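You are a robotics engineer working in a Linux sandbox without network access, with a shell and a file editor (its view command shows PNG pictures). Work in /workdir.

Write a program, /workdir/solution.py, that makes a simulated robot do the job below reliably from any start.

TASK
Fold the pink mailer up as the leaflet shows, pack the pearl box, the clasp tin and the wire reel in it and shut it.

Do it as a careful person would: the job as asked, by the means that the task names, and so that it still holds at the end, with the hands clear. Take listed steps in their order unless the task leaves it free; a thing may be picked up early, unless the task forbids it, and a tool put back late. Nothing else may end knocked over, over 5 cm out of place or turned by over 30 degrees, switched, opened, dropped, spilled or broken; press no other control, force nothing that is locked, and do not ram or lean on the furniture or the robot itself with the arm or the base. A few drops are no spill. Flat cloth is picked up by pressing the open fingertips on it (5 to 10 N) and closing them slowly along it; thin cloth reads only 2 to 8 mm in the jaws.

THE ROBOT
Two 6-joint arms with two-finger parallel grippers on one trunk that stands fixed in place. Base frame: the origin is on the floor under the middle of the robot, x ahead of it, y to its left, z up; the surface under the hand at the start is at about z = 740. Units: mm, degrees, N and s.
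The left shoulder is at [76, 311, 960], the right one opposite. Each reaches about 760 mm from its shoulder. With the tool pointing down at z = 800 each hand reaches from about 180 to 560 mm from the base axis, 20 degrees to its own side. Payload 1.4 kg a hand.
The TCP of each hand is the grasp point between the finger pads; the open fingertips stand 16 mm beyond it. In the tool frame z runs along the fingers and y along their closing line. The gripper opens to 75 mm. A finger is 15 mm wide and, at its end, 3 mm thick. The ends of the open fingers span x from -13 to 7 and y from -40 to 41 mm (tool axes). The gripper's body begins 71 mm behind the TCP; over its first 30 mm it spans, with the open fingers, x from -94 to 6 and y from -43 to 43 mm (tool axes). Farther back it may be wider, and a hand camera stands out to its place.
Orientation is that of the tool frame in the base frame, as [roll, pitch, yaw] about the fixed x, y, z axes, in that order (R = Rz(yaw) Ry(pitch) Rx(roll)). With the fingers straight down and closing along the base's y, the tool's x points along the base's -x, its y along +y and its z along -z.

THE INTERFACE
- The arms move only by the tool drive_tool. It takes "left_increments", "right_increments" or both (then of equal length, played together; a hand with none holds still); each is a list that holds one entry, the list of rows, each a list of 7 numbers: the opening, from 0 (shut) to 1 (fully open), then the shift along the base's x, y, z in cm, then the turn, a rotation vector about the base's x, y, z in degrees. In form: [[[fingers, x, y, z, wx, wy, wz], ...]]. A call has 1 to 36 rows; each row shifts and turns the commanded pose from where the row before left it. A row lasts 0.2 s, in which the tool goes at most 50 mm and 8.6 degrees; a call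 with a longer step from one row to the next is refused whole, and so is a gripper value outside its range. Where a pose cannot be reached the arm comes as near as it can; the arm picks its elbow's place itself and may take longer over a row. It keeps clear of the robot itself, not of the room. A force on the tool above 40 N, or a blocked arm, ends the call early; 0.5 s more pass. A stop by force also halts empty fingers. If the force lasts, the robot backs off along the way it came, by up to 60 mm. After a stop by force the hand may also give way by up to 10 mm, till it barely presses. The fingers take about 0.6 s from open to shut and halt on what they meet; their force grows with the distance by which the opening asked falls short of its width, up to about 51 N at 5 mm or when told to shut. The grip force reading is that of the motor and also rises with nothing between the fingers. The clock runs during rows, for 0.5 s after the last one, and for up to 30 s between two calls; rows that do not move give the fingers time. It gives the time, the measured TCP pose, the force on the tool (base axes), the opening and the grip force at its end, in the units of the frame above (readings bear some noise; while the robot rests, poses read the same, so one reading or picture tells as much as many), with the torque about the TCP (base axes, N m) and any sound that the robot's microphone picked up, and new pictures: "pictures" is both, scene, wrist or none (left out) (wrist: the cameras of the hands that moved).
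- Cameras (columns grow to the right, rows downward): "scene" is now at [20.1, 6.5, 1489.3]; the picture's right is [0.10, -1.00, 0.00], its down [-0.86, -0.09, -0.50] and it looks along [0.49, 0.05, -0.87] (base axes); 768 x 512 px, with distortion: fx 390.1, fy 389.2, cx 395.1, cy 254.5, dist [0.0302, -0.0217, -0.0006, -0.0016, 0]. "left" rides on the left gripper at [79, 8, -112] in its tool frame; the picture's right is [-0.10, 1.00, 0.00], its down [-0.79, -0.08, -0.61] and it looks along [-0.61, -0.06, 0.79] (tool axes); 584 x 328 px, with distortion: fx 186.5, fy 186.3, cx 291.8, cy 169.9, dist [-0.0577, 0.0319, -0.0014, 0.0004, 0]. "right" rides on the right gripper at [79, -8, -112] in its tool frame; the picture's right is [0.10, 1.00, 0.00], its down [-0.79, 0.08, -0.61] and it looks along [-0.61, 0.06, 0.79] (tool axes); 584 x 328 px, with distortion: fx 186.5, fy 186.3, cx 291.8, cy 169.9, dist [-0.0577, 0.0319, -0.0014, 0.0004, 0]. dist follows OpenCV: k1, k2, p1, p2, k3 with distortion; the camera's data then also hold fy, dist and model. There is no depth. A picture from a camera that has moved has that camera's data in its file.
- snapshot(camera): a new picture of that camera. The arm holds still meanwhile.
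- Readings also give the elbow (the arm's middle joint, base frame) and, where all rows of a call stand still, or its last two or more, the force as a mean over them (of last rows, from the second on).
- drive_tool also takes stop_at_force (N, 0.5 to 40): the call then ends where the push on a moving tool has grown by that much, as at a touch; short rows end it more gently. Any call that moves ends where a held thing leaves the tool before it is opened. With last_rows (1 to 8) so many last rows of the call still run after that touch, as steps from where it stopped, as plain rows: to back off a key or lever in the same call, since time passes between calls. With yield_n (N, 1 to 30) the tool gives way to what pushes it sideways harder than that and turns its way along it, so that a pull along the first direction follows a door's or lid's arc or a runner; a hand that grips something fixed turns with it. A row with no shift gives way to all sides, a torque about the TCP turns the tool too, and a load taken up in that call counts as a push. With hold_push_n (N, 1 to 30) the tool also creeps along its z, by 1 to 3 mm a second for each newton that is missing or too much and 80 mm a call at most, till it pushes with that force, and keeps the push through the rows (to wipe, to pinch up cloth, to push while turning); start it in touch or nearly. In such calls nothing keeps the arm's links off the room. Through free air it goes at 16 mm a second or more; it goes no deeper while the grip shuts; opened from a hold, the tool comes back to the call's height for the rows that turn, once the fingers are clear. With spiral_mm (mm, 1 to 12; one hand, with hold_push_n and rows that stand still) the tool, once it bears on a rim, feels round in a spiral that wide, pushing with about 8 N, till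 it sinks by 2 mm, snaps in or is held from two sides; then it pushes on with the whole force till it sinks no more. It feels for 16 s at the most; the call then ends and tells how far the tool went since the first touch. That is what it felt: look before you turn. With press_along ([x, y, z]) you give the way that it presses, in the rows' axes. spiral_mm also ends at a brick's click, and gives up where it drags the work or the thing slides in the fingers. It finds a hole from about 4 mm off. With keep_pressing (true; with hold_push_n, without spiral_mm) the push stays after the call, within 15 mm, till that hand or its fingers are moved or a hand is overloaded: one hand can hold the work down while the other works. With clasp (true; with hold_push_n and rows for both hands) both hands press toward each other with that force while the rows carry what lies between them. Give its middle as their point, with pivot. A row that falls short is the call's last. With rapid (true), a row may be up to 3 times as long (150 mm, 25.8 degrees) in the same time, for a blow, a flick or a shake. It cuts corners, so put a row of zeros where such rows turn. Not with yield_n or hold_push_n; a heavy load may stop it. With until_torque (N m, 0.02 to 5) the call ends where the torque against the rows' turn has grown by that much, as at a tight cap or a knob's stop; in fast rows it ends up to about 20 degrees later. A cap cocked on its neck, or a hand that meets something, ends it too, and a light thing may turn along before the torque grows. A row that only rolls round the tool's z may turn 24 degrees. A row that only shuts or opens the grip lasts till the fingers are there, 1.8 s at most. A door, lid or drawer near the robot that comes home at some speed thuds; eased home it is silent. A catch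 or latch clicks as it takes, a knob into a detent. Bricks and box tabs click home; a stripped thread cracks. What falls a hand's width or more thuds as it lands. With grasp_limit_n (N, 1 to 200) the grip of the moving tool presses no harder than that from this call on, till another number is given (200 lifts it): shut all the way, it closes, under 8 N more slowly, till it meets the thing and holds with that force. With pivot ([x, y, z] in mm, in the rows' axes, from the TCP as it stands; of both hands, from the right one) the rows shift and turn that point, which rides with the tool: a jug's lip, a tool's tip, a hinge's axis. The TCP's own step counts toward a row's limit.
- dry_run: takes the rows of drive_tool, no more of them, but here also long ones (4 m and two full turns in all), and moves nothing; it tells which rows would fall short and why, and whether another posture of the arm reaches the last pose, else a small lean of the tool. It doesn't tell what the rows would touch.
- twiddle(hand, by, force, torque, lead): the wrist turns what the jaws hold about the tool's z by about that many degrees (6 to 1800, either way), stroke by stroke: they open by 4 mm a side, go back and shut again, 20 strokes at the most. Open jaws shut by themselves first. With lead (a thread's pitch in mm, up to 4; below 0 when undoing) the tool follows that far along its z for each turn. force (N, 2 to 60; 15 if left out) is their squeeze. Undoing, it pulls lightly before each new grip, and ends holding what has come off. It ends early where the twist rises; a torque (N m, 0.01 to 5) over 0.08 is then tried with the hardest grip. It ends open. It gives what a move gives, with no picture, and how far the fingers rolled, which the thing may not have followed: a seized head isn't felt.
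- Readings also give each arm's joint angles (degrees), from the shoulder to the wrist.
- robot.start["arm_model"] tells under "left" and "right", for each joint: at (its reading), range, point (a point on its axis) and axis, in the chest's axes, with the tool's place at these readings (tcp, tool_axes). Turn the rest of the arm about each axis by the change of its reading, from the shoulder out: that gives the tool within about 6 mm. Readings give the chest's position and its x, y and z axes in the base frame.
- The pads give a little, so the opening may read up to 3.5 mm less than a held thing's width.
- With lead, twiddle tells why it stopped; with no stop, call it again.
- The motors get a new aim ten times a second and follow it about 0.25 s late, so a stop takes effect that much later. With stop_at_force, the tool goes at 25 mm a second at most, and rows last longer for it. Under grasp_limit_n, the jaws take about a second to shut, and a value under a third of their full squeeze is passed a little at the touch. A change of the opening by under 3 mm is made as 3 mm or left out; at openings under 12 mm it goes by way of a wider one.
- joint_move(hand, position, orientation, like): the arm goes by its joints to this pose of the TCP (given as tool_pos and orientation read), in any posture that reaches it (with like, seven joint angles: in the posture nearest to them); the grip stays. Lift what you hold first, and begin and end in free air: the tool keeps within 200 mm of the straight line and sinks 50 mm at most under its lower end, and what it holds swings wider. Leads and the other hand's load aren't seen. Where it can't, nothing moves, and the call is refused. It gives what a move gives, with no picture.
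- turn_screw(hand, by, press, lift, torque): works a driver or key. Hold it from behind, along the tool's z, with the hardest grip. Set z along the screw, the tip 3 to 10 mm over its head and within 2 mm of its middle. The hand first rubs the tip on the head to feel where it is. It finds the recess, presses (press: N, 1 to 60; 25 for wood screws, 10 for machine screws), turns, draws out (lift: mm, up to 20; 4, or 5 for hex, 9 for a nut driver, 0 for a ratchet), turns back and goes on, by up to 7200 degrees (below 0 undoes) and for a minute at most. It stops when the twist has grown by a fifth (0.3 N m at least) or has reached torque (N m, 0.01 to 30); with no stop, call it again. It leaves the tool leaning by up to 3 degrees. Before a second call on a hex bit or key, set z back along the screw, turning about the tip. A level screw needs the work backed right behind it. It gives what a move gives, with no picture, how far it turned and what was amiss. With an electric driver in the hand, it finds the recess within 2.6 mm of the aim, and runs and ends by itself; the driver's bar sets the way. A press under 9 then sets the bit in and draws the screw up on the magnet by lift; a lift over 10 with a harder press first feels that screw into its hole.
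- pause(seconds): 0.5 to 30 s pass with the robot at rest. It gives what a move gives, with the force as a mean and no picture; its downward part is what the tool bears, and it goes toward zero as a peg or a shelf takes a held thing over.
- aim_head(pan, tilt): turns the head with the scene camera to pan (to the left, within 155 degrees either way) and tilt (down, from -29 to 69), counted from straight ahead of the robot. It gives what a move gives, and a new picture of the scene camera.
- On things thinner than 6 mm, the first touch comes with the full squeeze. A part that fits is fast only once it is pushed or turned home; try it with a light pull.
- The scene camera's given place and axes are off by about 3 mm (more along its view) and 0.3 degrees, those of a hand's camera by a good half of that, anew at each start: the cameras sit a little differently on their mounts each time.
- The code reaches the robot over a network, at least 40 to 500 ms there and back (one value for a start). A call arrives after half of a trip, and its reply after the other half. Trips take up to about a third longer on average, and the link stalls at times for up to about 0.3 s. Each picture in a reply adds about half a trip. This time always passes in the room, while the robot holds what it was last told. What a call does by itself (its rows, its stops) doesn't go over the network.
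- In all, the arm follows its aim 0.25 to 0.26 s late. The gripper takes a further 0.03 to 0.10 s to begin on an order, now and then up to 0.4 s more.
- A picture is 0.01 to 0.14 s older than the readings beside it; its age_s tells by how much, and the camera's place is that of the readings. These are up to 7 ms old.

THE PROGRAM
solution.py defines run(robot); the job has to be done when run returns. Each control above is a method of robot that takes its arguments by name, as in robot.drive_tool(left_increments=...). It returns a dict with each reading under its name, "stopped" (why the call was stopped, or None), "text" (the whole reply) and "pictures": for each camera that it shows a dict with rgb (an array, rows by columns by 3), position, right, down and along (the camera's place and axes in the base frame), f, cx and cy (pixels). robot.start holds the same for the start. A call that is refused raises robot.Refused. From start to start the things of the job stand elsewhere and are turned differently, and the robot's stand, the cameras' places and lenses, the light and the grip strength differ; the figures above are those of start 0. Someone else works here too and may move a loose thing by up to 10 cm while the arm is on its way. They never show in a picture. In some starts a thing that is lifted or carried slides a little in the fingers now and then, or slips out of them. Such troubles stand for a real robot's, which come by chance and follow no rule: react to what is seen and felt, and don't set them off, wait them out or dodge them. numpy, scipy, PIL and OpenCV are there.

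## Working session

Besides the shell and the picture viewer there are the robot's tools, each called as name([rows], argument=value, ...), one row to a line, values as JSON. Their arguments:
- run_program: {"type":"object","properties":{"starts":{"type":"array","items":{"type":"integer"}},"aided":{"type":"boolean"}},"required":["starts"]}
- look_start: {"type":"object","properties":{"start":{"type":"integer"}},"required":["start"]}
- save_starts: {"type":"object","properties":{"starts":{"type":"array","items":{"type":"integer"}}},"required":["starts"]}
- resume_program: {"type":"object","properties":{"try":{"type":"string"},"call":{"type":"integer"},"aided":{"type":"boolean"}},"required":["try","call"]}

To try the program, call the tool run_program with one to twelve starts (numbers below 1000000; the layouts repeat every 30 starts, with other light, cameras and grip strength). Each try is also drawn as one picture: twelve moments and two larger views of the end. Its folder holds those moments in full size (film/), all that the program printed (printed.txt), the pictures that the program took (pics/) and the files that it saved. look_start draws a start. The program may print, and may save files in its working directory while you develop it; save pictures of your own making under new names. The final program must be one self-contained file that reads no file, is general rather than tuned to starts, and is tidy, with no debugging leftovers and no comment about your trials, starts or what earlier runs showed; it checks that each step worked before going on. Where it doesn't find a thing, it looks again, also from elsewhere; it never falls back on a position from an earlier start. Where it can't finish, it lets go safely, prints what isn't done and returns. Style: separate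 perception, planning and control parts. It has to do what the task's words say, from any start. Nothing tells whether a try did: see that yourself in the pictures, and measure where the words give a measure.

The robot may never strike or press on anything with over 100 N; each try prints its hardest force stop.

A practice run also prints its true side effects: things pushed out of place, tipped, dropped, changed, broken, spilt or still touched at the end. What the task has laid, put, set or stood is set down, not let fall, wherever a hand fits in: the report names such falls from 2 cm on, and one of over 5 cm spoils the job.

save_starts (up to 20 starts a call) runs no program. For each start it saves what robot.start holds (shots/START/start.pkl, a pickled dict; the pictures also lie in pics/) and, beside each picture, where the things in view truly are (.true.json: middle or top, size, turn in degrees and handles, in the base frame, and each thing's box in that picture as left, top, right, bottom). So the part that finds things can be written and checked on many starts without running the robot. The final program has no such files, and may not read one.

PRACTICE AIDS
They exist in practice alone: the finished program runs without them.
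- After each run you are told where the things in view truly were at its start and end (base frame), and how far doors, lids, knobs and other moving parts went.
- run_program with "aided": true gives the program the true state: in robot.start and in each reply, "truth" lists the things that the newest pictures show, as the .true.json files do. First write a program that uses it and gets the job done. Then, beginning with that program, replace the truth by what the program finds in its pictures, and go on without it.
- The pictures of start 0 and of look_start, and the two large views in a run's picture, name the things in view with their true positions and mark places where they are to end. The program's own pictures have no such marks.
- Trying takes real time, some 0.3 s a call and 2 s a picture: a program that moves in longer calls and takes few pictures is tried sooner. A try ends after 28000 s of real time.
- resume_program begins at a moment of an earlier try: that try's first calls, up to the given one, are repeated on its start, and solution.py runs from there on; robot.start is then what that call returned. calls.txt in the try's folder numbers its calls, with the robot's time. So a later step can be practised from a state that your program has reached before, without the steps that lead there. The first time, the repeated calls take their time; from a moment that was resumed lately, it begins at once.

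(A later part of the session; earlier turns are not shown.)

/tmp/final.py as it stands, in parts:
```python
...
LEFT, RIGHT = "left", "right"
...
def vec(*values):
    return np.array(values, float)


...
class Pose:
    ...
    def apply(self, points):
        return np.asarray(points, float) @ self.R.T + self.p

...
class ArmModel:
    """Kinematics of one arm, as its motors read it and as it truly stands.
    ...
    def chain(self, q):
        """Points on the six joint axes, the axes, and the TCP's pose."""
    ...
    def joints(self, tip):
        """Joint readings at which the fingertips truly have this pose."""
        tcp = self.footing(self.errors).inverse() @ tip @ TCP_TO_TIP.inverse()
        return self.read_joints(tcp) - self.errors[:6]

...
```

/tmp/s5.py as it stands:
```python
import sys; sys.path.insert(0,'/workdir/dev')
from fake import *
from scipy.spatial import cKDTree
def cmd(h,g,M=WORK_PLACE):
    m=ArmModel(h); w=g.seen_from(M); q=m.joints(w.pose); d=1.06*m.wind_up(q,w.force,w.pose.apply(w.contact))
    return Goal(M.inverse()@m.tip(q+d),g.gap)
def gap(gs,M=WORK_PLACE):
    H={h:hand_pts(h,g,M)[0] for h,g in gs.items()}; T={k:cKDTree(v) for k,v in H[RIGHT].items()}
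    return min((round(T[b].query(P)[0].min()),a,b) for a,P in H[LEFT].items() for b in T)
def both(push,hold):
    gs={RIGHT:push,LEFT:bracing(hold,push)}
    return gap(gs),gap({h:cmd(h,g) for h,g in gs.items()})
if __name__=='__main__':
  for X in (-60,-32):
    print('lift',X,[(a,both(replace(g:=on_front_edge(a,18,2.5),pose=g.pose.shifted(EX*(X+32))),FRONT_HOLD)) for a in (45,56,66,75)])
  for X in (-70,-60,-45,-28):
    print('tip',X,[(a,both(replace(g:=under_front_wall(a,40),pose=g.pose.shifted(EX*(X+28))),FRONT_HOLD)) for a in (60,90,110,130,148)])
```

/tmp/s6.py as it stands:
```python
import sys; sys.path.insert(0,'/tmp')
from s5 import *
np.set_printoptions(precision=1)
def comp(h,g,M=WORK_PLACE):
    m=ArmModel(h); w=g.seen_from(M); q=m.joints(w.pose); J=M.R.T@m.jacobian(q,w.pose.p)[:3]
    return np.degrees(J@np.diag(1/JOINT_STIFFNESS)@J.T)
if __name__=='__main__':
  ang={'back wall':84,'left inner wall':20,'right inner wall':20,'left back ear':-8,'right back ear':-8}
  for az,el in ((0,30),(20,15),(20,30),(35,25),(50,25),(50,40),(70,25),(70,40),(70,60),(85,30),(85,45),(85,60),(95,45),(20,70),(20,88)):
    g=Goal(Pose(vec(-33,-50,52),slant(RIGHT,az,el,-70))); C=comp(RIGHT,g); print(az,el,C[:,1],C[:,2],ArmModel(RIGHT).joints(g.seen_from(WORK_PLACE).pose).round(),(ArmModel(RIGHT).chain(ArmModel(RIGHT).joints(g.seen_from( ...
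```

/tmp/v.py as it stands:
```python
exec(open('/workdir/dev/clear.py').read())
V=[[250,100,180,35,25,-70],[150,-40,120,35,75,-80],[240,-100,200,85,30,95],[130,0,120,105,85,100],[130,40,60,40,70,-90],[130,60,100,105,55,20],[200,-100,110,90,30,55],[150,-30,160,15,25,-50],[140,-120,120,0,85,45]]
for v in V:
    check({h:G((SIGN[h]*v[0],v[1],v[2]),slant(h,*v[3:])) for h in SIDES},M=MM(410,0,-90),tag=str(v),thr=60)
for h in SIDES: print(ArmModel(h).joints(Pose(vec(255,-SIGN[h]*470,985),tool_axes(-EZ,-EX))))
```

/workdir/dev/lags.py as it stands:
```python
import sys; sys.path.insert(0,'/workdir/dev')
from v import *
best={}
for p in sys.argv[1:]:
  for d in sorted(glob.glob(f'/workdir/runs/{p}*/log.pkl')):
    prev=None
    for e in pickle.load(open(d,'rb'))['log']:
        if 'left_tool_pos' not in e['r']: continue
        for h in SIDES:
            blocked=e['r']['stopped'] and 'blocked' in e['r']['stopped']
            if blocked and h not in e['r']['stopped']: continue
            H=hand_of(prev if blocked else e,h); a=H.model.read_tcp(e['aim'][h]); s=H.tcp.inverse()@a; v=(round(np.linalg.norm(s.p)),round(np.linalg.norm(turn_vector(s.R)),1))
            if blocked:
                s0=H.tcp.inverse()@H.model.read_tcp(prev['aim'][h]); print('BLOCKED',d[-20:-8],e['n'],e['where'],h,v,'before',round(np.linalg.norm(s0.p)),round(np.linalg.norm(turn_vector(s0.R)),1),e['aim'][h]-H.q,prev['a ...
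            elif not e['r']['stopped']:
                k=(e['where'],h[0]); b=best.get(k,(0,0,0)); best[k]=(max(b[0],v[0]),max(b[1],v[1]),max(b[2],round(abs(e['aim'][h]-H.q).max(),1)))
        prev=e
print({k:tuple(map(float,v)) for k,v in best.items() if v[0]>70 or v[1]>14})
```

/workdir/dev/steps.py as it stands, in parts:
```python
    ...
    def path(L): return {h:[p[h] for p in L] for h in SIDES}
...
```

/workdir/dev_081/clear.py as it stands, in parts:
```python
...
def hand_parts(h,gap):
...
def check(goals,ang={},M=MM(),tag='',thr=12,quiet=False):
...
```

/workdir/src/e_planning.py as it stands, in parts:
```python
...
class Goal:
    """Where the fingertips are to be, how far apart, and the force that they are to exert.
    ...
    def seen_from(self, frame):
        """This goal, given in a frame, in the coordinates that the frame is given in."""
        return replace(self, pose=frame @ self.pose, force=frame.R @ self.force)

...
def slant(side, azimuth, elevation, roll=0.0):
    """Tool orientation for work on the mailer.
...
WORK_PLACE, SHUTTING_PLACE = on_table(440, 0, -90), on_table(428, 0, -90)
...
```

run_program(starts=[8,3,0], aided=true)

```text
start 8: the program ran to its end; ended at 978 s after 456 calls; force stops 1, the hardest at 40 N; side effects: none; picture: runs/095_start8/film.png
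truly, at the start (base frame, mm): pink mailer middle [394.0, -21.0, 741.0], turned -88.0 degrees; pearl box middle [666.0, 266.0, 748.0], turned 91.0 degrees; pink mailer inside top [398.0, -21.0, 743.0], turned -88.0 degrees; clasp tin middle [423.0, 296.0, 748.0], turned 148.0 degrees; wire reel middle [491.0, -398.0, 748.0], turned 29.0 degrees; pink mailer right wall top middle [400.0, -186.0, 741.0], turned to 0.0 degrees (shut 90.0, open 0.0); pink mailer right outer wall middle [399.0, -151.0, 741.0], turned to -0.0 degrees (shut 90.0, open 0.0); pink mailer right front ear middle [312.0, -144.0, 741.0], turned to -0.0 degrees (shut 90.0, open 0.0); pink mailer right inner wall middle [402.0, -220.0, 741.0], turned to 0.0 degrees (shut 90.0, open 0.0); pink mailer left front ear middle [303.0, 95.0, 741.0], turned to -0.0 degrees (shut 90.0, open 0.0); pink mailer left outer wall middle [389.0, 109.0, 741.0], turned to -0.0 degrees (shut 90.0, open 0.0); pink mailer left wall top middle [387.0, 144.0, 741.0], turned to 0.0 degrees (shut 90.0, open 0.0); pink mailer right back ear middle [485.0, -138.0, 741.0], turned to 0.0 degrees (shut 90.0, open 0.0); pink mailer left inner wall middle [386.0, 178.0, 741.0], turned to 0.0 degrees (shut 90.0, open 0.0); pink mailer front wall middle [306.0, -25.0, 741.0], turned to 0.0 degrees (shut 90.0, open 0.0); pink mailer left back ear middle [476.0, 102.0, 741.0], turned to 0.0 degrees (shut 90.0, open 0.0)
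truly, at the end (base frame, mm): pink mailer middle [336.0, 146.0, 750.0], turned -127.0 degrees; pearl box middle [614.0, 393.0, 748.0], turned -178.0 degrees; pink mailer inside top [339.0, 144.0, 751.0], turned -127.0 degrees; clasp tin middle [423.0, 437.0, 748.0], turned 170.0 degrees; wire reel middle [527.0, -415.0, 748.0], turned 23.0 degrees; pink mailer left front ear middle [371.0, 241.0, 788.0], turned to 86.3 degrees (shut 90.0, open 0.0); pink mailer left inner wall middle [453.0, 285.0, 807.0], turned to 2.2 degrees (shut 90.0, open 0.0); pink mailer left wall top middle [434.0, 265.0, 787.0], turned to 0.4 degrees (shut 90.0, open 0.0); pink mailer left outer wall middle [414.0, 244.0, 768.0], turned to 34.1 degrees (shut 90.0, open 0.0); pink mailer front wall middle [292.0, 180.0, 790.0], turned to 82.8 degrees (shut 90.0, open 0.0); pink mailer left back ear middle [462.0, 170.0, 767.0], turned to 87.9 degrees (shut 90.0, open 0.0); pink mailer back wall middle [406.0, 93.0, 742.0], turned to 9.6 degrees (shut 90.0, open 0.0); pink mailer right front ear middle [253.0, 88.0, 788.0], turned to 85.5 degrees (shut 90.0, open 0.0); pink mailer right lid wing middle [407.0, -47.0, 742.0], turned to -0.8 degrees (shut 90.0, open 0.0); pink mailer left lid wing middle [541.0, 128.0, 743.0], turned to 0.8 degrees (shut 90.0, open 0.0); pink mailer right back ear middle [342.0, 13.0, 766.0], turned to 72.6 degrees (shut 90.0, open 0.0)
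truly, parts that move: pink mailer right wall top turns from 90 (shut) to 0 (open) degrees: 0 at the start, -0.4 to 4.3 on the way, -0 at the end; pink mailer right outer wall turns from 90 (shut) to 0 (open) degrees: -0 at the start, -0.1 to 68.6 on the way, 30.9 at the end; pink mailer right front ear turns from 90 (shut) to 0 (open) degrees: -0 at the start, -27.9 to 169.6 on the way, 85.5 at the end; pink mailer right inner wall turns from 90 (shut) to 0 (open) degrees: 0 at the start, 0 to 41.3 on the way, 17.7 at the end; pink mailer left front ear turns from 90 (shut) to 0 (open) degrees: -0 at the start, -27.9 to 167.6 on the way, 86.3 at the end; pink mailer left outer wall turns from 90 (shut) to 0 (open) degrees: -0 at the start, -0.1 to 88.6 on the way, 34.1 at the end; pink mailer left wall top turns from 90 (shut) to 0 (open) degrees: 0 at the start, -6.5 to 10.4 on the way, 0.4 at the end; pink mailer right back ear turns from 90 (shut) to 0 (open) degrees: 0 at the start, -24.9 to 154.7 on the way, 72.6 at the end
 ! 102 seat_pinch stopped in row 2 (right hand): the force on the tool passed its limit at 40 N (the readings are from after the
 setback 102 seat_pinch stopped in row 2 (right hand): the force on the tool passed 
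 redo 108 right inner wall stays flat RIW -0/-0
 ! 219 tip_back_wall the left forearm leant on something, up to 4 N
 ! 223 tip_back_wall the left forearm leant on something, up to 5 N
 setback 243 lift_front_wall the card does not give way
 redo 252 front wall does not rise FW 14/15 BW 84/84 lid 1/0
 setback 261 lift_front_wall the card does not give way
 redo 270 front wall does not rise FW 15/16 BW 82/83 lid 1/0
 ! 446 finish stopped in row 11 (left hand): the held thing left the tool; the commanded pose is now the measured one
 setback 446 finish stopped in row 11 (left hand): the held thing left the tool;
 redo 456 left side wall does not lock LOW 59/34 LWT 8/0 LIW -15/2 BW 81/10 FW -5/83 lid 31/-10 LLW -35/1
FAILED step 7 456 Failure('the mailer cannot be slid into place')
calls 456 t 974 cpu 48

start 3: the program ran to its end; ended at 728 s after 336 calls; force stops 2, the hardest at 40 N; side effects: none; picture: runs/095_start3/film.png
truly, at the start (base frame, mm): pink mailer middle [360.0, 81.0, 741.0], turned -101.0 degrees; pearl box middle [483.0, 364.0, 748.0], turned 34.0 degrees; pink mailer inside top [364.0, 81.0, 743.0], turned -101.0 degrees; clasp tin middle [375.0, 389.0, 748.0], turned -152.0 degrees; wire reel middle [511.0, -336.0, 748.0], turned -61.0 degrees; pink mailer right front ear middle [253.0, -21.0, 741.0], turned to -0.0 degrees (shut 90.0, open 0.0); pink mailer right outer wall middle [336.0, -46.0, 741.0], turned to -0.0 degrees (shut 90.0, open 0.0); pink mailer right wall top middle [330.0, -81.0, 741.0], turned to 0.0 degrees (shut 90.0, open 0.0); pink mailer right inner wall middle [323.0, -114.0, 741.0], turned to 0.0 degrees (shut 90.0, open 0.0); pink mailer front wall middle [274.0, 97.0, 741.0], turned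 to 0.0 degrees (shut 90.0, open 0.0); pink mailer left front ear middle [297.0, 215.0, 741.0], turned to -0.0 degrees (shut 90.0, open 0.0); pink mailer right back ear middle [423.0, -52.0, 741.0], turned to 0.0 degrees (shut 90.0, open 0.0); pink mailer left wall top middle [390.0, 243.0, 741.0], turned to 0.0 degrees (shut 90.0, open 0.0); pink mailer left outer wall middle [384.0, 209.0, 741.0], turned to -0.0 degrees (shut 90.0, open 0.0); pink mailer left inner wall middle [396.0, 277.0, 741.0], turned to 0.0 degrees (shut 90.0, open 0.0); pink mailer back wall middle [446.0, 65.0, 741.0], turned to -0.0 degrees (shut 90.0, open 0.0)
truly, at the end (base frame, mm): pink mailer middle [451.0, -3.0, 741.0], turned -85.0 degrees; pearl box middle [479.0, 442.0, 748.0], turned 18.0 degrees; pink mailer inside top [455.0, -2.0, 743.0], turned -85.0 degrees; clasp tin middle [356.0, 441.0, 748.0], turned -143.0 degrees; wire reel middle [519.0, -433.0, 748.0], turned -72.0 degrees; pink mailer left lid wing middle [517.0, 114.0, 858.0], turned to 0.1 degrees (shut 90.0, open 0.0); pink mailer left inner wall middle [434.0, 194.0, 753.0], turned to 19.6 degrees (shut 90.0, open 0.0); pink mailer right lid wing middle [537.0, -106.0, 858.0], turned to -3.8 degrees (shut 90.0, open 0.0); pink mailer right front ear middle [376.0, -129.0, 751.0], turned to 0.0 degrees (shut 90.0, open 0.0); pink mailer right inner wall middle [467.0, -200.0, 750.0], turned to 15.2 degrees (shut 90.0, open 0.0); pink mailer left wall top middle [437.0, 162.0, 742.0], turned to 0.3 degrees (shut 90.0, open 0.0); pink mailer left front ear middle [356.0, 110.0, 751.0], turned to 0.0 degrees (shut 90.0, open 0.0); pink mailer right wall top middle [464.0, -167.0, 742.0], turned to 0.3 degrees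 (shut 90.0, open 0.0); pink mailer left outer wall middle [440.0, 127.0, 742.0], turned to 0.3 degrees (shut 90.0, open 0.0); pink mailer left back ear middle [506.0, 122.0, 771.0], turned to -9.4 degrees (shut 90.0, open 0.0); pink mailer right outer wall middle [462.0, -132.0, 742.0], turned to 0.0 degrees (shut 90.0, open 0.0)
truly, parts that move: pink mailer right front ear turns from 90 (shut) to 0 (open) degrees: -0 at the start, -0 to -0 on the way, 0 at the end; pink mailer right outer wall turns from 90 (shut) to 0 (open) degrees: -0 at the start, -0.1 to 0.4 on the way, 0 at the end; pink mailer right wall top turns from 90 (shut) to 0 (open) degrees: 0 at the start, -0.4 to 10 on the way, 0.3 at the end; pink mailer right inner wall turns from 90 (shut) to 0 (open) degrees: 0 at the start, 0 to 36.5 on the way, 15.2 at the end; pink mailer front wall turns from 90 (shut) to 0 (open) degrees: 0 at the start, 0 to 45.5 on the way, 19.2 at the end; pink mailer left front ear turns from 90 (shut) to 0 (open) degrees: -0 at the start, -0 to 0.1 on the way, 0 at the end; pink mailer right back ear turns from 90 (shut) to 0 (open) degrees: 0 at the start, -22.4 to 4.7 on the way, -6.7 at the end; pink mailer left wall top turns from 90 (shut) to 0 (open) degrees: 0 at the start, -0.2 to 2.2 on the way, 0.3 at the end
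 ! 91 seat_pinch stopped in row 3 (left hand): the force on the tool passed its limit at 40 N (the readings are from after the 
 setback 91 seat_pinch stopped in row 3 (left hand): the force on the tool passed i
 redo 97 left inner wall stays flat LIW 0/-0
 ! 111 seat_pinch stopped in row 3 (left hand): the force on the tool passed its limit at 40 N (the readings are from after the 
 setback 111 seat_pinch stopped in row 3 (left hand): the force on the tool passed i
 redo 117 left inner wall stays flat LIW 0/0
 ! 232 tip_back_wall the left forearm leant on something, up to 7 N
 setback 251 lift_front_wall the card does not give way
 redo 260 front wall does not rise FW 19/18 BW 82/83 lid 1/0
 setback 272 lift_front_wall the card does not give way
 redo 281 front wall does not rise FW 19/19 BW 82/82 lid -0/-1
 setback 300 lift_front_wall the card does not give way
 redo 309 front wall does not rise FW 19/19 BW 81/81 lid 0/-1
 setback 327 lift_front_wall the card does not give way
 redo 336 front wall does not rise FW 20/19 BW 80/81 lid 1/0
FAILED step 5 336 Failure('the front wall does not rise')
calls 336 t 727 cpu 34

start 0: the program ran to its end; ended at 1031 s after 492 calls; force stops 0; side effects: none; picture: runs/095_start0/film.png
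truly, at the start (base frame, mm): pink mailer middle [439.0, -56.0, 741.0], turned -143.0 degrees; pearl box middle [451.0, 373.0, 748.0], turned -125.0 degrees; pink mailer inside top [441.0, -59.0, 743.0], turned -143.0 degrees; clasp tin middle [552.0, 259.0, 748.0], turned -92.0 degrees; wire reel middle [483.0, -372.0, 748.0], turned -82.0 degrees; pink mailer right outer wall middle [335.0, -135.0, 741.0], turned to -0.0 degrees (shut 90.0, open 0.0); pink mailer right front ear middle [291.0, -60.0, 741.0], turned to -0.0 degrees (shut 90.0, open 0.0); pink mailer right wall top middle [308.0, -156.0, 741.0], turned to -0.0 degrees (shut 90.0, open 0.0); pink mailer right inner wall middle [281.0, -177.0, 741.0], turned to -0.0 degrees (shut 90.0, open 0.0); pink mailer right back ear middle [396.0, -198.0, 741.0], turned to 0.0 degrees (shut 90.0, open 0.0); pink mailer front wall middle [385.0, 13.0, 741.0], turned to 0.0 degrees (shut 90.0, open 0.0); pink mailer back wall middle [492.0, -126.0, 741.0], turned to -0.0 degrees (shut 90.0, open 0.0); pink mailer right lid wing middle [457.0, -262.0, 741.0], turned to 0.0 degrees (shut 90.0, open 0.0); pink mailer lid middle [545.0, -195.0, 741.0], turned to -0.0 degrees (shut 90.0, open 0.0); pink mailer left front ear middle [481.0, 86.0, 741.0], turned to -0.0 degrees (shut 90.0, open 0.0); pink mailer left outer wall middle [542.0, 23.0, 741.0], turned to -0.0 degrees (shut 90.0, open 0.0)
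truly, at the end (base frame, mm): pink mailer middle [450.0, -3.0, 741.0], turned -93.0 degrees; pearl box middle [442.0, 434.0, 748.0], turned -160.0 degrees; pink mailer inside top [454.0, -3.0, 743.0], turned -93.0 degrees; clasp tin middle [560.0, 416.0, 748.0], turned -73.0 degrees; wire reel middle [474.0, -438.0, 748.0], turned -91.0 degrees; pink mailer left inner wall middle [457.0, 108.0, 813.0], turned to 58.6 degrees (shut 90.0, open 0.0); pink mailer left wall top middle [458.0, 135.0, 794.0], turned to 38.9 degrees (shut 90.0, open 0.0); pink mailer right lid wing middle [519.0, -117.0, 858.0], turned to -1.4 degrees (shut 90.0, open 0.0); pink mailer left lid wing middle [531.0, 103.0, 858.0], turned to 1.4 degrees (shut 90.0, open 0.0); pink mailer right inner wall middle [439.0, -200.0, 753.0], turned to 19.8 degrees (shut 90.0, open 0.0); pink mailer left front ear middle [421.0, 95.0, 774.0], turned to 86.4 degrees (shut 90.0, open 0.0); pink mailer right front ear middle [410.0, -96.0, 774.0], turned to 89.3 degrees (shut 90.0, open 0.0); pink mailer left outer wall middle [457.0, 115.0, 766.0], turned to 51.1 degrees (shut 90.0, open 0.0); pink mailer right wall top middle [441.0, -167.0, 742.0], turned to -0.0 degrees (shut 90.0, open 0.0); pink mailer right back ear middle [481.0, -101.0, 775.0], turned to 87.9 degrees (shut 90.0, open 0.0); pink mailer right outer wall middle [443.0, -133.0, 742.0], turned to 0.5 degrees (shut 90.0, open 0.0)
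truly, parts that move: pink mailer right outer wall turns from 90 (shut) to 0 (open) degrees: -0 at the start, -0.1 to 0.8 on the way, 0.5 at the end; pink mailer right front ear turns from 90 (shut) to 0 (open) degrees: -0 at the start, -17.5 to 170 on the way, 89.3 at the end; pink mailer right wall top turns from 90 (shut) to 0 (open) degrees: -0 at the start, -0.6 to 0.4 on the way, -0 at the end; pink mailer right inner wall turns from 90 (shut) to 0 (open) degrees: -0 at the start, -0 to 44.9 on the way, 19.8 at the end; pink mailer right back ear turns from 90 (shut) to 0 (open) degrees: 0 at the start, -9.9 to 154.3 on the way, 87.9 at the end; pink mailer front wall turns from 90 (shut) to 0 (open) degrees: 0 at the start, 0 to 142.9 on the way, 84.2 at the end; pink mailer back wall turns from 90 (shut) to 0 (open) degrees: -0 at the start, -0 to 139.7 on the way, 81.1 at the end; pink mailer right lid wing turns from 90 (shut) to 0 (open) degrees: 0 at the start, -13.8 to 42.6 on the way, -1.4 at the end
 setback 222 lift_front_wall the card does not give way
 redo 231 front wall does not rise FW 22/21 BW 81/80 lid -2/-1
 redo 406 left side wall does not lock LOW 50/49 LWT 29/39 LIW 71/59 BW 81/81 FW 84/84 lid 2/1 LLW 3/1
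 setback 437 roll_side the card does not give way
 redo 447 left side wall does not lock LOW 52/50 LWT 28/39 LIW 64/52 BW 81/80 FW 85/85 lid 1/1 LLW 4/1
 setback 482 roll_side the card does not give way
 redo 492 left side wall does not lock LOW 51/51 LWT 40/39 LIW 59/59 BW 81/81 FW 84/84 lid 1/0 LLW 4/1
FAILED step 7 492 Failure('the left side wall does not lock')
calls 492 t 1030 cpu 51
```

```bash
cd /workdir; for r in "095_start3 246 253" "095_start3 268 273" "095_start8 239 244" "095_start8 276 286" "095_start0 218 223" "095_start0 237 250"; do echo $r; python3 dev/v.py $r r FW | grep lift_; done; cat runs/095_start0/verbose.txt | tail -22
```

```text
095_start3 246 253
246 lift_fron r[-31 -138 4] e[1 -1 -3] F[1 -3 1] g0
247 lift_fron r[-30 -138 4] e[2 -1 -2] F[1 0 1] g0
248 lift_fron r[-31 -138 5] e[1 -1 -1] F[1 -1 1] g0
249 lift_fron r[-35 -110 31] e[-3 3 1] F[0 5 2] g0
250 lift_fron r[-32 -99 44] e[0 -2 -2] F[-1 4 3] g0
251 lift_fron r[-49 -36 83] e[-17 40 28] F[-1 0 0] g0
095_start3 268 273
268 lift_fron r[-32 -138 7] e[0 -1 -1] F[0 0 0] g0
269 lift_fron r[-32 -137 7] e[0 -1 -1] F[0 0 0] g0
270 lift_fron r[-31 -136 7] e[1 0 -1] F[-1 0 1] g0
271 lift_fron r[-34 -106 35] e[-2 5 2] F[2 1 2] g0
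272 lift_fron r[-44 -67 64] e[-12 29 17] F[-1 1 0] g0
095_start8 239 244
239 lift_fron r[-30 -136 4] e[2 1 -3] F[2 -1 3] g0
240 lift_fron r[-31 -137 5] e[1 0 -1] F[2 -1 1] g0
241 lift_fron r[-35 -110 30] e[-3 4 1] F[-2 4 2] g0
242 lift_fron r[-34 -100 44] e[-2 -3 -2] F[-1 7 -2] g0
243 lift_fron r[-50 -31 86] e[-18 44 30] F[-1 1 0] g0
095_start8 276 286
283 lift_fron r[-33 -136 75] e[-1 1 -1] F[-2 2 -2] g0
284 lift_fron r[-32 -136 5] e[0 1 -1] F[-1 0 -2] g0
285 lift_fron r[-32 -137 5] e[0 0 -1] F[2 -2 1] g0
286 lift_fron r[-34 -109 30] e[-2 4 0] F[-1 3 3] g0
095_start0 218 223
218 lift_fron r[-33 -136 10] e[-1 0 -2] F[-1 0 -1] g0
219 lift_fron r[-33 -136 10] e[-1 0 -2] F[0 -1 1] g0
220 lift_fron r[-29 -137 10] e[3 -2 -2] F[-1 -1 1] g0
221 lift_fron r[-37 -107 38] e[-5 3 3] F[0 3 2] g0
222 lift_fron r[-51 -58 71] e[-19 36 23] F[-1 1 0] g0
095_start0 237 250
238 lift_fron r[-31 -137 80] e[1 -1 -1] F[-1 0 -1] g0
239 lift_fron r[-33 -138 11] e[-1 -3 0] F[-1 0 0] g0
240 lift_fron r[-32 -136 10] e[0 -1 -1] F[-1 0 -1] g0
241 lift_fron r[-31 -134 10] e[1 1 -1] F[0 1 0] g0
242 lift_fron r[-31 -136 9] e[1 0 -2] F[1 1 0] g0
243 lift_fron r[-36 -108 34] e[-4 2 0] F[-2 4 2] g0
244 lift_fron r[-34 -96 46] e[-2 -1 -2] F[-4 7 1] g0
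245 lift_fron r[-38 -60 63] e[-6 15 8] F[-3 5 1] g0
246 lift_fron r[-39 -59 65] e[-7 16 9] F[-1 3 0] g0
247 lift_fron r[-14 -121 106] e[-2 0 -2] F[0 0 0] g0
133 slide [407. -84.] -125 d[-3.  2.] 1 t0
145 lift_flap [408. -86.] -126 d[-2.  2.] 0 t0 RLW 23/20
173 fold_back_wall [412. -85.] -125 d[-2.  2.] 0 t0 BW 55/56 lid 2/0 RLW 6/3
181 slide [440. -18.] -99 d[-3.  2.] -0 t0
191 slide [440.  -1.] -91 d[-3.  2.] 0 t0
211 fold_back_wall [437.   0.] -90 d[-5.  2.] 1 t0 BW 79/81 lid 1/-1 LBE -4/-1? RBE 1/1 RLW -0/-2
-- 5 folding the front wall up 211 498.3
 setback 222 lift_front_wall ('the card does not give way',)
231 fold_front_wall [440.  -1.] -90 d[-3.  1.] 1 t0 FW 22/21 BW 81/80 lid -2/-1
254 fold_front_wall [445.  -4.] -88 d[-3.  2.] 0 t0 FW 48/47 BW 80/79 lid -2/-1
278 fold_front_wall [454.  -8.] -83 d[-2.  2.] 1 t0 FW 85/84 LFE -6/-6 RFE -5/-6 BW 79/78 lid -2/-1
-- 6 folding the four ears in 278 619.0
288 take_front_wall [440.  -2.] -90 d[-0.  1.] 1 t0
292 bring_to [440.  -1.] -90 d[-1.  1.] 1 t0
330 fold_ears [439.  -1.] -90 d[-3.  1.] 1 t0 LBE 92/90 LFE 90/86 BW 73/72 FW 80/80 lid -1/-1
367 fold_ears [440.  -1.] -91 d[-2.  1.] 0 t0 RBE 90/88 RFE 90/90 BW 71/71 FW 79/78 lid 0/-1
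-- 7 rolling and locking the left side wall 367 782.8
406 lock_side [442.  -0.] -91 d[-1.  2.] 0 t0 LOW 50/49 LWT 29/39 LIW 71/59 BW 81/81 FW 84/84 lid 2/1 LLW 3/1
 setback 437 roll_side ('the card does not give way',)
447 lock_side [444.   0.] -92 d[-2.  1.] 0 t0 LOW 52/50 LWT 28/39 LIW 64/52 BW 81/80 FW 85/85 lid 1/1 LLW 4/1
 setback 482 roll_side ('the card does not give way',)
492 lock_side [449.  -1.] -93 d[-1.  2.] -0 t0 LOW 51/51 LWT 40/39 LIW 59/59 BW 81/81 FW 84/84 lid 1/0 LLW 4/1
```

```bash
cd /workdir && python3 dev/v.py 095_start8 96 103 r RIW; python3 dev/v.py 095_start3 86 92 l LIW;  python3 dev/v.py 095_start3 104 128 l LIW | grep "seat\|pinch"; python3 dev/lags.py 095_start8 095_start3 | head -20
```

```text
97 pinch_up r[469 -120 247] e[0 0 2] F[-1 0 0] g0
98 pinch_up r[469 -120 247] e[0 0 2] F[2 -1 0] g0
99 pinch_up r[200 -1 58] e[2 -1 -2] F[-2 4 -1] g75 => [382, -3] -91 t0 RIW0
101 seat_pinc r[199 0 10] e[0 0 0] F[0 1 -1] g75
102 seat_pinc r[197 3 7] e[-2 3 7] F[0 0 -2] g75
103 lift_flap r[198 0 5] e[0 0 0] F[-1 -1 -1] g75
86 confirm => [375, 13] -93 t0 LIW0
87 seat_pinc l[-199 -2 10] e[0 -2 0] F[0 0 -1] g75
88 seat_pinc l[-199 -2 9] e[0 -2 -1] F[0 2 0] g75
89 seat_pinc l[-199 1 10] e[0 1 0] F[1 0 0] g75
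90 seat_pinc l[-199 1 10] e[0 1 0] F[1 0 -1] g75
91 seat_pinc l[-198 5 6] e[0 5 6] F[0 0 -1] g75
92 lift_flap l[-200 2 4] e[0 0 0] F[0 0 -1] g75
104 seat_pinc l[-199 2 9] e[0 2 -1] F[-1 -2 -1] g75
105 seat_pinc l[-201 3 3] e[-2 3 3] F[-5 3 -20] g74
106 seat_pinc l[-197 2 3] e[1 0 -1] F[2 1 -17] g63
107 seat_pinc l[-200 2 3] e[1 0 0] F[-1 2 -1] g74
108 seat_pinc l[-194 0 11] e[1 0 1] F[0 -2 3] g74
109 seat_pinc l[-196 0 11] e[-1 0 1] F[0 -1 0] g74
110 seat_pinc l[-196 0 10] e[-1 0 0] F[0 0 1] g74
111 seat_pinc l[-195 5 7] e[0 5 7] F[0 0 -1] g74
118 pinch_up l[-189 4 189] e[0 0 -1] F[-1 1 0] g0
119 pinch_up l[-199 -1 59] e[0 -1 -1] F[0 -3 0] g75 => [376, 11] -93 t0 LIW0
121 seat_pinc l[-199 -1 10] e[-1 -1 0] F[0 0 -2] g75
122 seat_pinc l[-200 0 3] e[-1 0 3] F[-5 4 -26] g74
123 seat_pinc l[-198 0 3] e[-1 0 0] F[2 3 -20] g64
124 pinch_up l[-188 -1 26] e[-1 -1 0] F[5 4 -19] g60
125 pinch_up l[-200 -3 70] e[-1 -3 -5] F[0 0 1] g72 => [376, 14] -93 t0 LIW20
128 pinch_up l[-448 -143 246] e[2 0 1] F[-2 2 2] g0
{('drag', 'r'): (76.0, 13.4, 8.1), ('seat_pinch', 'r'): (90.0, 15.5, 7.2), ('lift_back_wall', 'l'): (89.0, 15.3, 8.5), ('hold_down', 'l'): (89.0, 15.7, 10.7), ('hold_down', 'r'): (77.0, 12.9, 5.4), ('finish', 'l'): (89.0, 15.9, 11.1), ('finish', 'r'): (129.0, 23.2, 13.8), ('tip_back_wall', 'l'): (88.0, 15.9, 11.1), ('tip_back_wall', 'r'): (78.0, 17.2, 8.5), ('lift_front_wall', 'l'): (89.0, 16.8, 9.5), ('fold_front_wall', 'l'): (89.0, 16.9, 9.4), ('tip_front_wall', 'l'): (88.0, 16.3, 8.9), ('turn_ears_in', 'l'): (75.0, 12.5, 5.9), ('turn_ears_in', 'r'): (78.0, 12.4, 4.7), ('right_wall', 'r'): (80.0, 13.4, 5.9), ('roll_side', 'l'): (72.0, 16.6, 11.6), ('roll_side', 'r'): (85.0, 13.5, 6.0)}
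```

```bash
cd /workdir && cat > /tmp/s7.py <<'E'
import sys; sys.path.insert(0,'/tmp')
from s6 import *
np.set_printoptions(precision=0)
ang={'back wall':84,'left inner wall':20,'right inner wall':20,'left back ear':-8,'right back ear':-8}
for O in ((50,47,-68),(45,42,-75),(40,42,-70),(35,45,-60),(45,40,-55),(55,36,-80),(30,48,-70),(60,32,-90)):
    g=Goal(Pose(vec(-33,-134,7),slant(RIGHT,*O))); m=ArmModel(RIGHT); q=m.joints(g.seen_from(WORK_PLACE).pose)
    P=g.pose.apply(hand_parts(RIGHT,0)['finger']); T=g.pose.apply(hand_parts(RIGHT,0)['tip']); A=np.vstack([P,T])
    front=[A[abs(A[:,2]-z)<4][:,1].max()+134 for z in (8,18,28,38)]
    check({RIGHT:g},{**ang,'front wall':17},WORK_PLACE,f'{O}',thr=25); print('    ',np.array(front),m.chain(q)[0][4],m.chain(q)[0][3],comp(RIGHT,g)[:,1]*10)
E
python3 /tmp/s7.py
```

```text
(50, 47, -68)  r q[ 63.  34. 138. -34.  99. -58.] mg37 wind0 | r.wrist-plate 6, r.motor-plate 8, r.wx 13, r.finger-front wall 22
     [ 4.  2. -3. -6.] [201. -24. 892.] [179. -68. 946.] [-2. 47. 32.]
(45, 42, -75)  r q[ 66.  37. 141. -44. 105. -61.] mg34 wind0 | r.motor-plate 0, r.wrist-plate 0, r.wx 5, r.j5-plate 11, r.finger-front wall 23
     [  4.   1.  -5. -10.] [184. -24. 877.] [162. -73. 929.] [ 2. 40. 29.]
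(40, 42, -70)  r q[ 67.  37. 138. -39. 110. -51.] mg37 wind0 | r.motor-plate 0, r.wrist-plate 0, r.wx 4, r.j5-plate 11, r.finger-front wall 24
     [  4.   0.  -6. -11.] [183. -13. 880.] [162. -61. 933.] [ 2. 39. 28.]
(35, 45, -60)  r q[ 67.  35. 133. -29. 112. -37.] mg42 wind0 | r.motor-plate 0, r.wrist-plate 0, r.wx 8, r.j5-plate 23, r.finger-front wall 25
     [  3.  -1.  -6. -12.] [191.   3. 892.] [172. -41. 948.] [-1. 41. 28.]
(45, 40, -55)  r q[ 64.  36. 141. -45. 105. -42.] mg34 wind0 | r.motor-plate 0, r.wrist-plate 0, r.wx 9, r.j5-plate 23, r.finger-front wall 24
     [  4.  -1.  -7. -12.] [193. -26. 884.] [169. -75. 933.] [ 1. 43. 30.]
(55, 36, -80)  r q[ 63.  42. 148. -64.  96. -76.] mg24 wind0 | r.motor-plate 0, r.wrist-plate 0, r.wx 6, r.fore-plate 8, r.j5-plate 9, r.finger-front wall 22, r.body-table 23
     [  4.   1.  -4. -11.] [187. -56. 860.] [ 159. -109.  904.] [ 6. 43. 30.]
(30, 48, -70)  r q[ 68.  36. 128. -20. 114. -40.] mg47 wind0 | r.motor-plate 0, r.wrist-plate 0, r.wx 7, r.j5-plate 20, r.finger-front wall 25
     [  3.  -0.  -6. -12.] [189.  17. 892.] [173. -23. 953.] [-1. 39. 27.]
(60, 32, -90)  r q[ 60.  49. 150. -77.  90. -90.] mg11 wind0 | r.fore-plate 0, r.wrist-plate 0, r.motor-plate 3, r.wx 7, r.j5-plate 11, r.body-table 17, r.finger-front wall 23
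     [  4.   1.  -4. -11.] [188. -76. 843.] [ 157. -131.  882.] [ 9. 43. 28.]
```

```bash
cd /workdir && python3 dev/v.py 095_start0 367 404 l LOW,LWT,LIW,BW,FW | grep -v hold_down; sed -n '/^def roll_goal/,/^TRAY/p' dev/steps.py; grep -n "^def " dev/steps.py | tr '\n' ' '
```

```text
372 right_wal l[-181 126 124] e[1 3 2] F[-1 4 1] g0
373 right_wal l[-182 121 117] e[0 -2 -5] F[1 -2 0] g0
374 right_wal l[-113 138 95] e[-1 1 -1] F[0 7 0] g0
375 right_wal l[-114 53 124] e[-2 0 -2] F[1 -6 1] g0
376 right_wal l[-113 53 126] e[-1 0 0] F[1 0 0] g0
377 right_wal l[-112 54 127] e[0 1 0] F[2 2 1] g0
378 right_wal l[-232 -9 142] e[0 -3 -1] F[0 -3 2] g0
379 right_wal l[-92 -98 92] e[-2 0 -2] F[0 -1 -1] g0
380 right_wal l[-72 -89 31] e[-2 -1 -3] F[0 1 -2] g0
381 right_wal l[-69 -88 33] e[1 0 -1] F[0 -1 1] g0
382 right_wal l[-72 -62 42] e[-2 -4 -5] F[1 3 0] g0
383 right_wal l[-72 -62 43] e[-2 -3 -4] F[-1 1 1] g0
384 right_wal l[-72 -62 43] e[-2 -3 -4] F[1 2 1] g0
385 right_wal l[-72 -61 43] e[-2 -3 -3] F[2 3 2] g0
386 right_wal l[-90 -81 105] e[0 -2 0] F[-1 -2 1] g0
387 roll_side l[-257 -8 68] e[-2 0 -2] F[1 -2 1] g0
388 roll_side l[-245 -10 5] e[0 -2 -3] F[-3 2 -2] g0
389 roll_side l[-245 -7 8] e[0 1 0] F[-1 1 0] g0
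390 roll_side l[-217 -9 5] e[0 -1 -3] F[3 -3 2] g0
391 roll_side l[-142 -9 100] e[-3 -1 -1] F[3 -2 2] g0
392 roll_side l[-98 -5 71] e[-1 -2 1] F[2 -2 -1] g60
393 roll_side l[-79 -4 26] e[5 4 2] F[1 -2 0] g35
394 roll_side l[-89 -2 23] e[5 6 3] F[-3 -3 0] g20
395 roll_side l[-94 -2 22] e[1 6 2] F[-1 -1 0] g9
396 roll_side l[-94 -2 22] e[1 6 2] F[-2 -1 0] g30
397 roll_side l[-94 -6 71] e[0 -1 0] F[0 0 -2] g0
398 roll_side l[-92 -6 68] e[2 -1 2] F[0 1 -15] g0
399 roll_side l[-93 -5 108] e[1 0 -2] F[1 1 2] g0
400 finish l[-200 -54 187] e[0 -2 -3] F[0 -2 -1] g0
401 finish l[-200 -55 187] e[0 -3 -3] F[1 -1 0] g0
402 finish l[-200 -55 187] e[0 -3 -3] F[1 0 0] g0
403 finish l[-200 -55 187] e[0 -3 -3] F[-1 -1 1] g0 => [443, -2] -91 t0 BW81 FW84 LIW59 LOW49 LWT39
2:def slant(h,azimuth,elevation,roll=0): 6:def pressing(R,press,most=0.2): 9:def G(p,R,gap=0,force=(0,0,0),contact=(0,0,0)): return Goal(Pose(vec(*p),R),gap,vec(*force),vec(*contact)) 10:def hold(x,h,at,R,press=16,gap=0,up=90): 14:def unhold(x,h,up=90): 16:def behind(name,ang,point,R,rest=0,lift=4.5,gap=0,lean=0): 21:def pinch2(x,h,edge,out,length,R0,angles,press=17,grip=8,off=0,tilt=3,inward=3,wait=3,trace=False): 42:def bp(r,f,X,az,el,F=0): 44:def drag(x,h,at,target,press=9,gap=75,roll=None,speed=70,el=80): 60:def yaw_of(M): return np.degrees(np.arctan2(M.R[1,0],M.R[0,0])) 61:def station(x,y,yaw): return Pose(vec(x,y,740),turn(EZ*yaw)) 62:def between(M,T,s,c=vec(0,50,0)): 65:def upright(h,p,el): 67:def ease(model,P): 70:def plan_shove(models,M,T,edge,skip=()): 88:def shove(x,T,edge=190,press=5,mu=0.7,skip=()): 98:def back_goal(a,rest=56,r=69,X=70,lean=8): 104:def hold_path(x,h,way,R,press=16,gap=0): 108:def unhold_path(x,h,way): 111:def back_wall1(x,trace=True): 125:def back_wall2(x,rest,top=150,trace=True): 137:def ear_goal(h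,end,b,R,rest=0,r=40,z=22,wall=88,extra=0): 142:def holder(h,X,Y,az,el,roll,press=15,gap=0,z=3): 144:def press_on(x,h,g,way): 148:def let_go(x): 151:def wall_moment(a,rest): return 4.94*max(0,a-max(rest,0.6*(a-12)))+25*max(0,a-137) 152:def front_goal(a,rest=15,X0=28,r=50,S=(75,64,-20),E=(50,32,-75)): 160:def front_wall(x,top=152,trace=True): 171:def push(x,goals,share=0.8,**kw): 177:def ear_step(h,end,b,rest=0,wall=86,extra=0,E=None): 183:def ears(x,h,top=152,trace=True,ends=('back','front')): 196:def hem_angles(h,a,t): return {h+' outer wall':a,h+' wall top':max(0,(t-18*max(0,1-t/70))/2),h+' inner wall':t-max(0,(t-18*max(0,1-t/70))/2)} 197:def hem_goal(h,a,t,rho,gap,el,lean,F,Y0=-8,az=90): 202:def nudge_goal(h,end,a,O=None): 206:def nudge(x,h): 215:def wing_point(h,b,r=40,along=62,lift=5,bw=87,lid=0): 218:def flatten(x,h): 222:def side(x,h,trace=True,fix=True): 238:def lid_angles(lid,wing=88,tuck=0): return {**TRAY,'lid':lid,'tuck':tuck,'left lid wing':wing,'right lid wing':wing} 239:def wing_goal(h,b,lid,phi=58,d=22,a=66,gap=0,back=0,down=0): 243:def seat(x,h): 249:def curl_goal(lid,t,phi=70,X0=62,r=38,gap=0,back=0,load=0): 254:def front_grip(h,X=38,z=40,el=55,gap=0,back=0,press=0): 256:def leave_front(x,h): 258:def heading_axes(hd,el): 260:def item_pose(p,R,floor=0): return Pose(vec(p[0],p[1],floor+8)+R[:,2]*5,R) 261:def gate(h): return G((SIGN[h]*200,-50,190),slant(h,75,45,0)) 263:def take_front(x,h,press=9,to=None): 268:def grasps(model,h,c,yaw=None,el=None): 277:def land(x,h,g,speed=30): 280:def pick(x,h,name,el=None): 286:def put(x,h,o,to): 290:def place(x,h,name): 297:def curl(x,top=116,lean=-25,phi=68,end=50): 304:def wings_in(x,top=92,low=36,phi=45,d=40,a0=74): 316:def ridge_goal(L,t=56,r=11,X0=15,lift=0,down=0,el=56): 319:def lower_lid(x,low=36,phi=45,d=40,a0=74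,to=57): 329:def press_goal(L,a=92,X0=0,lift=0,down=0): 332:def corner_goal(L,t,r=41,c=56,X0=10,tilt=None,wide=None,down=0,lift=0,h=RIGHT,lean=30): 338:def corner(x): 345:def press_lid(x): 
```

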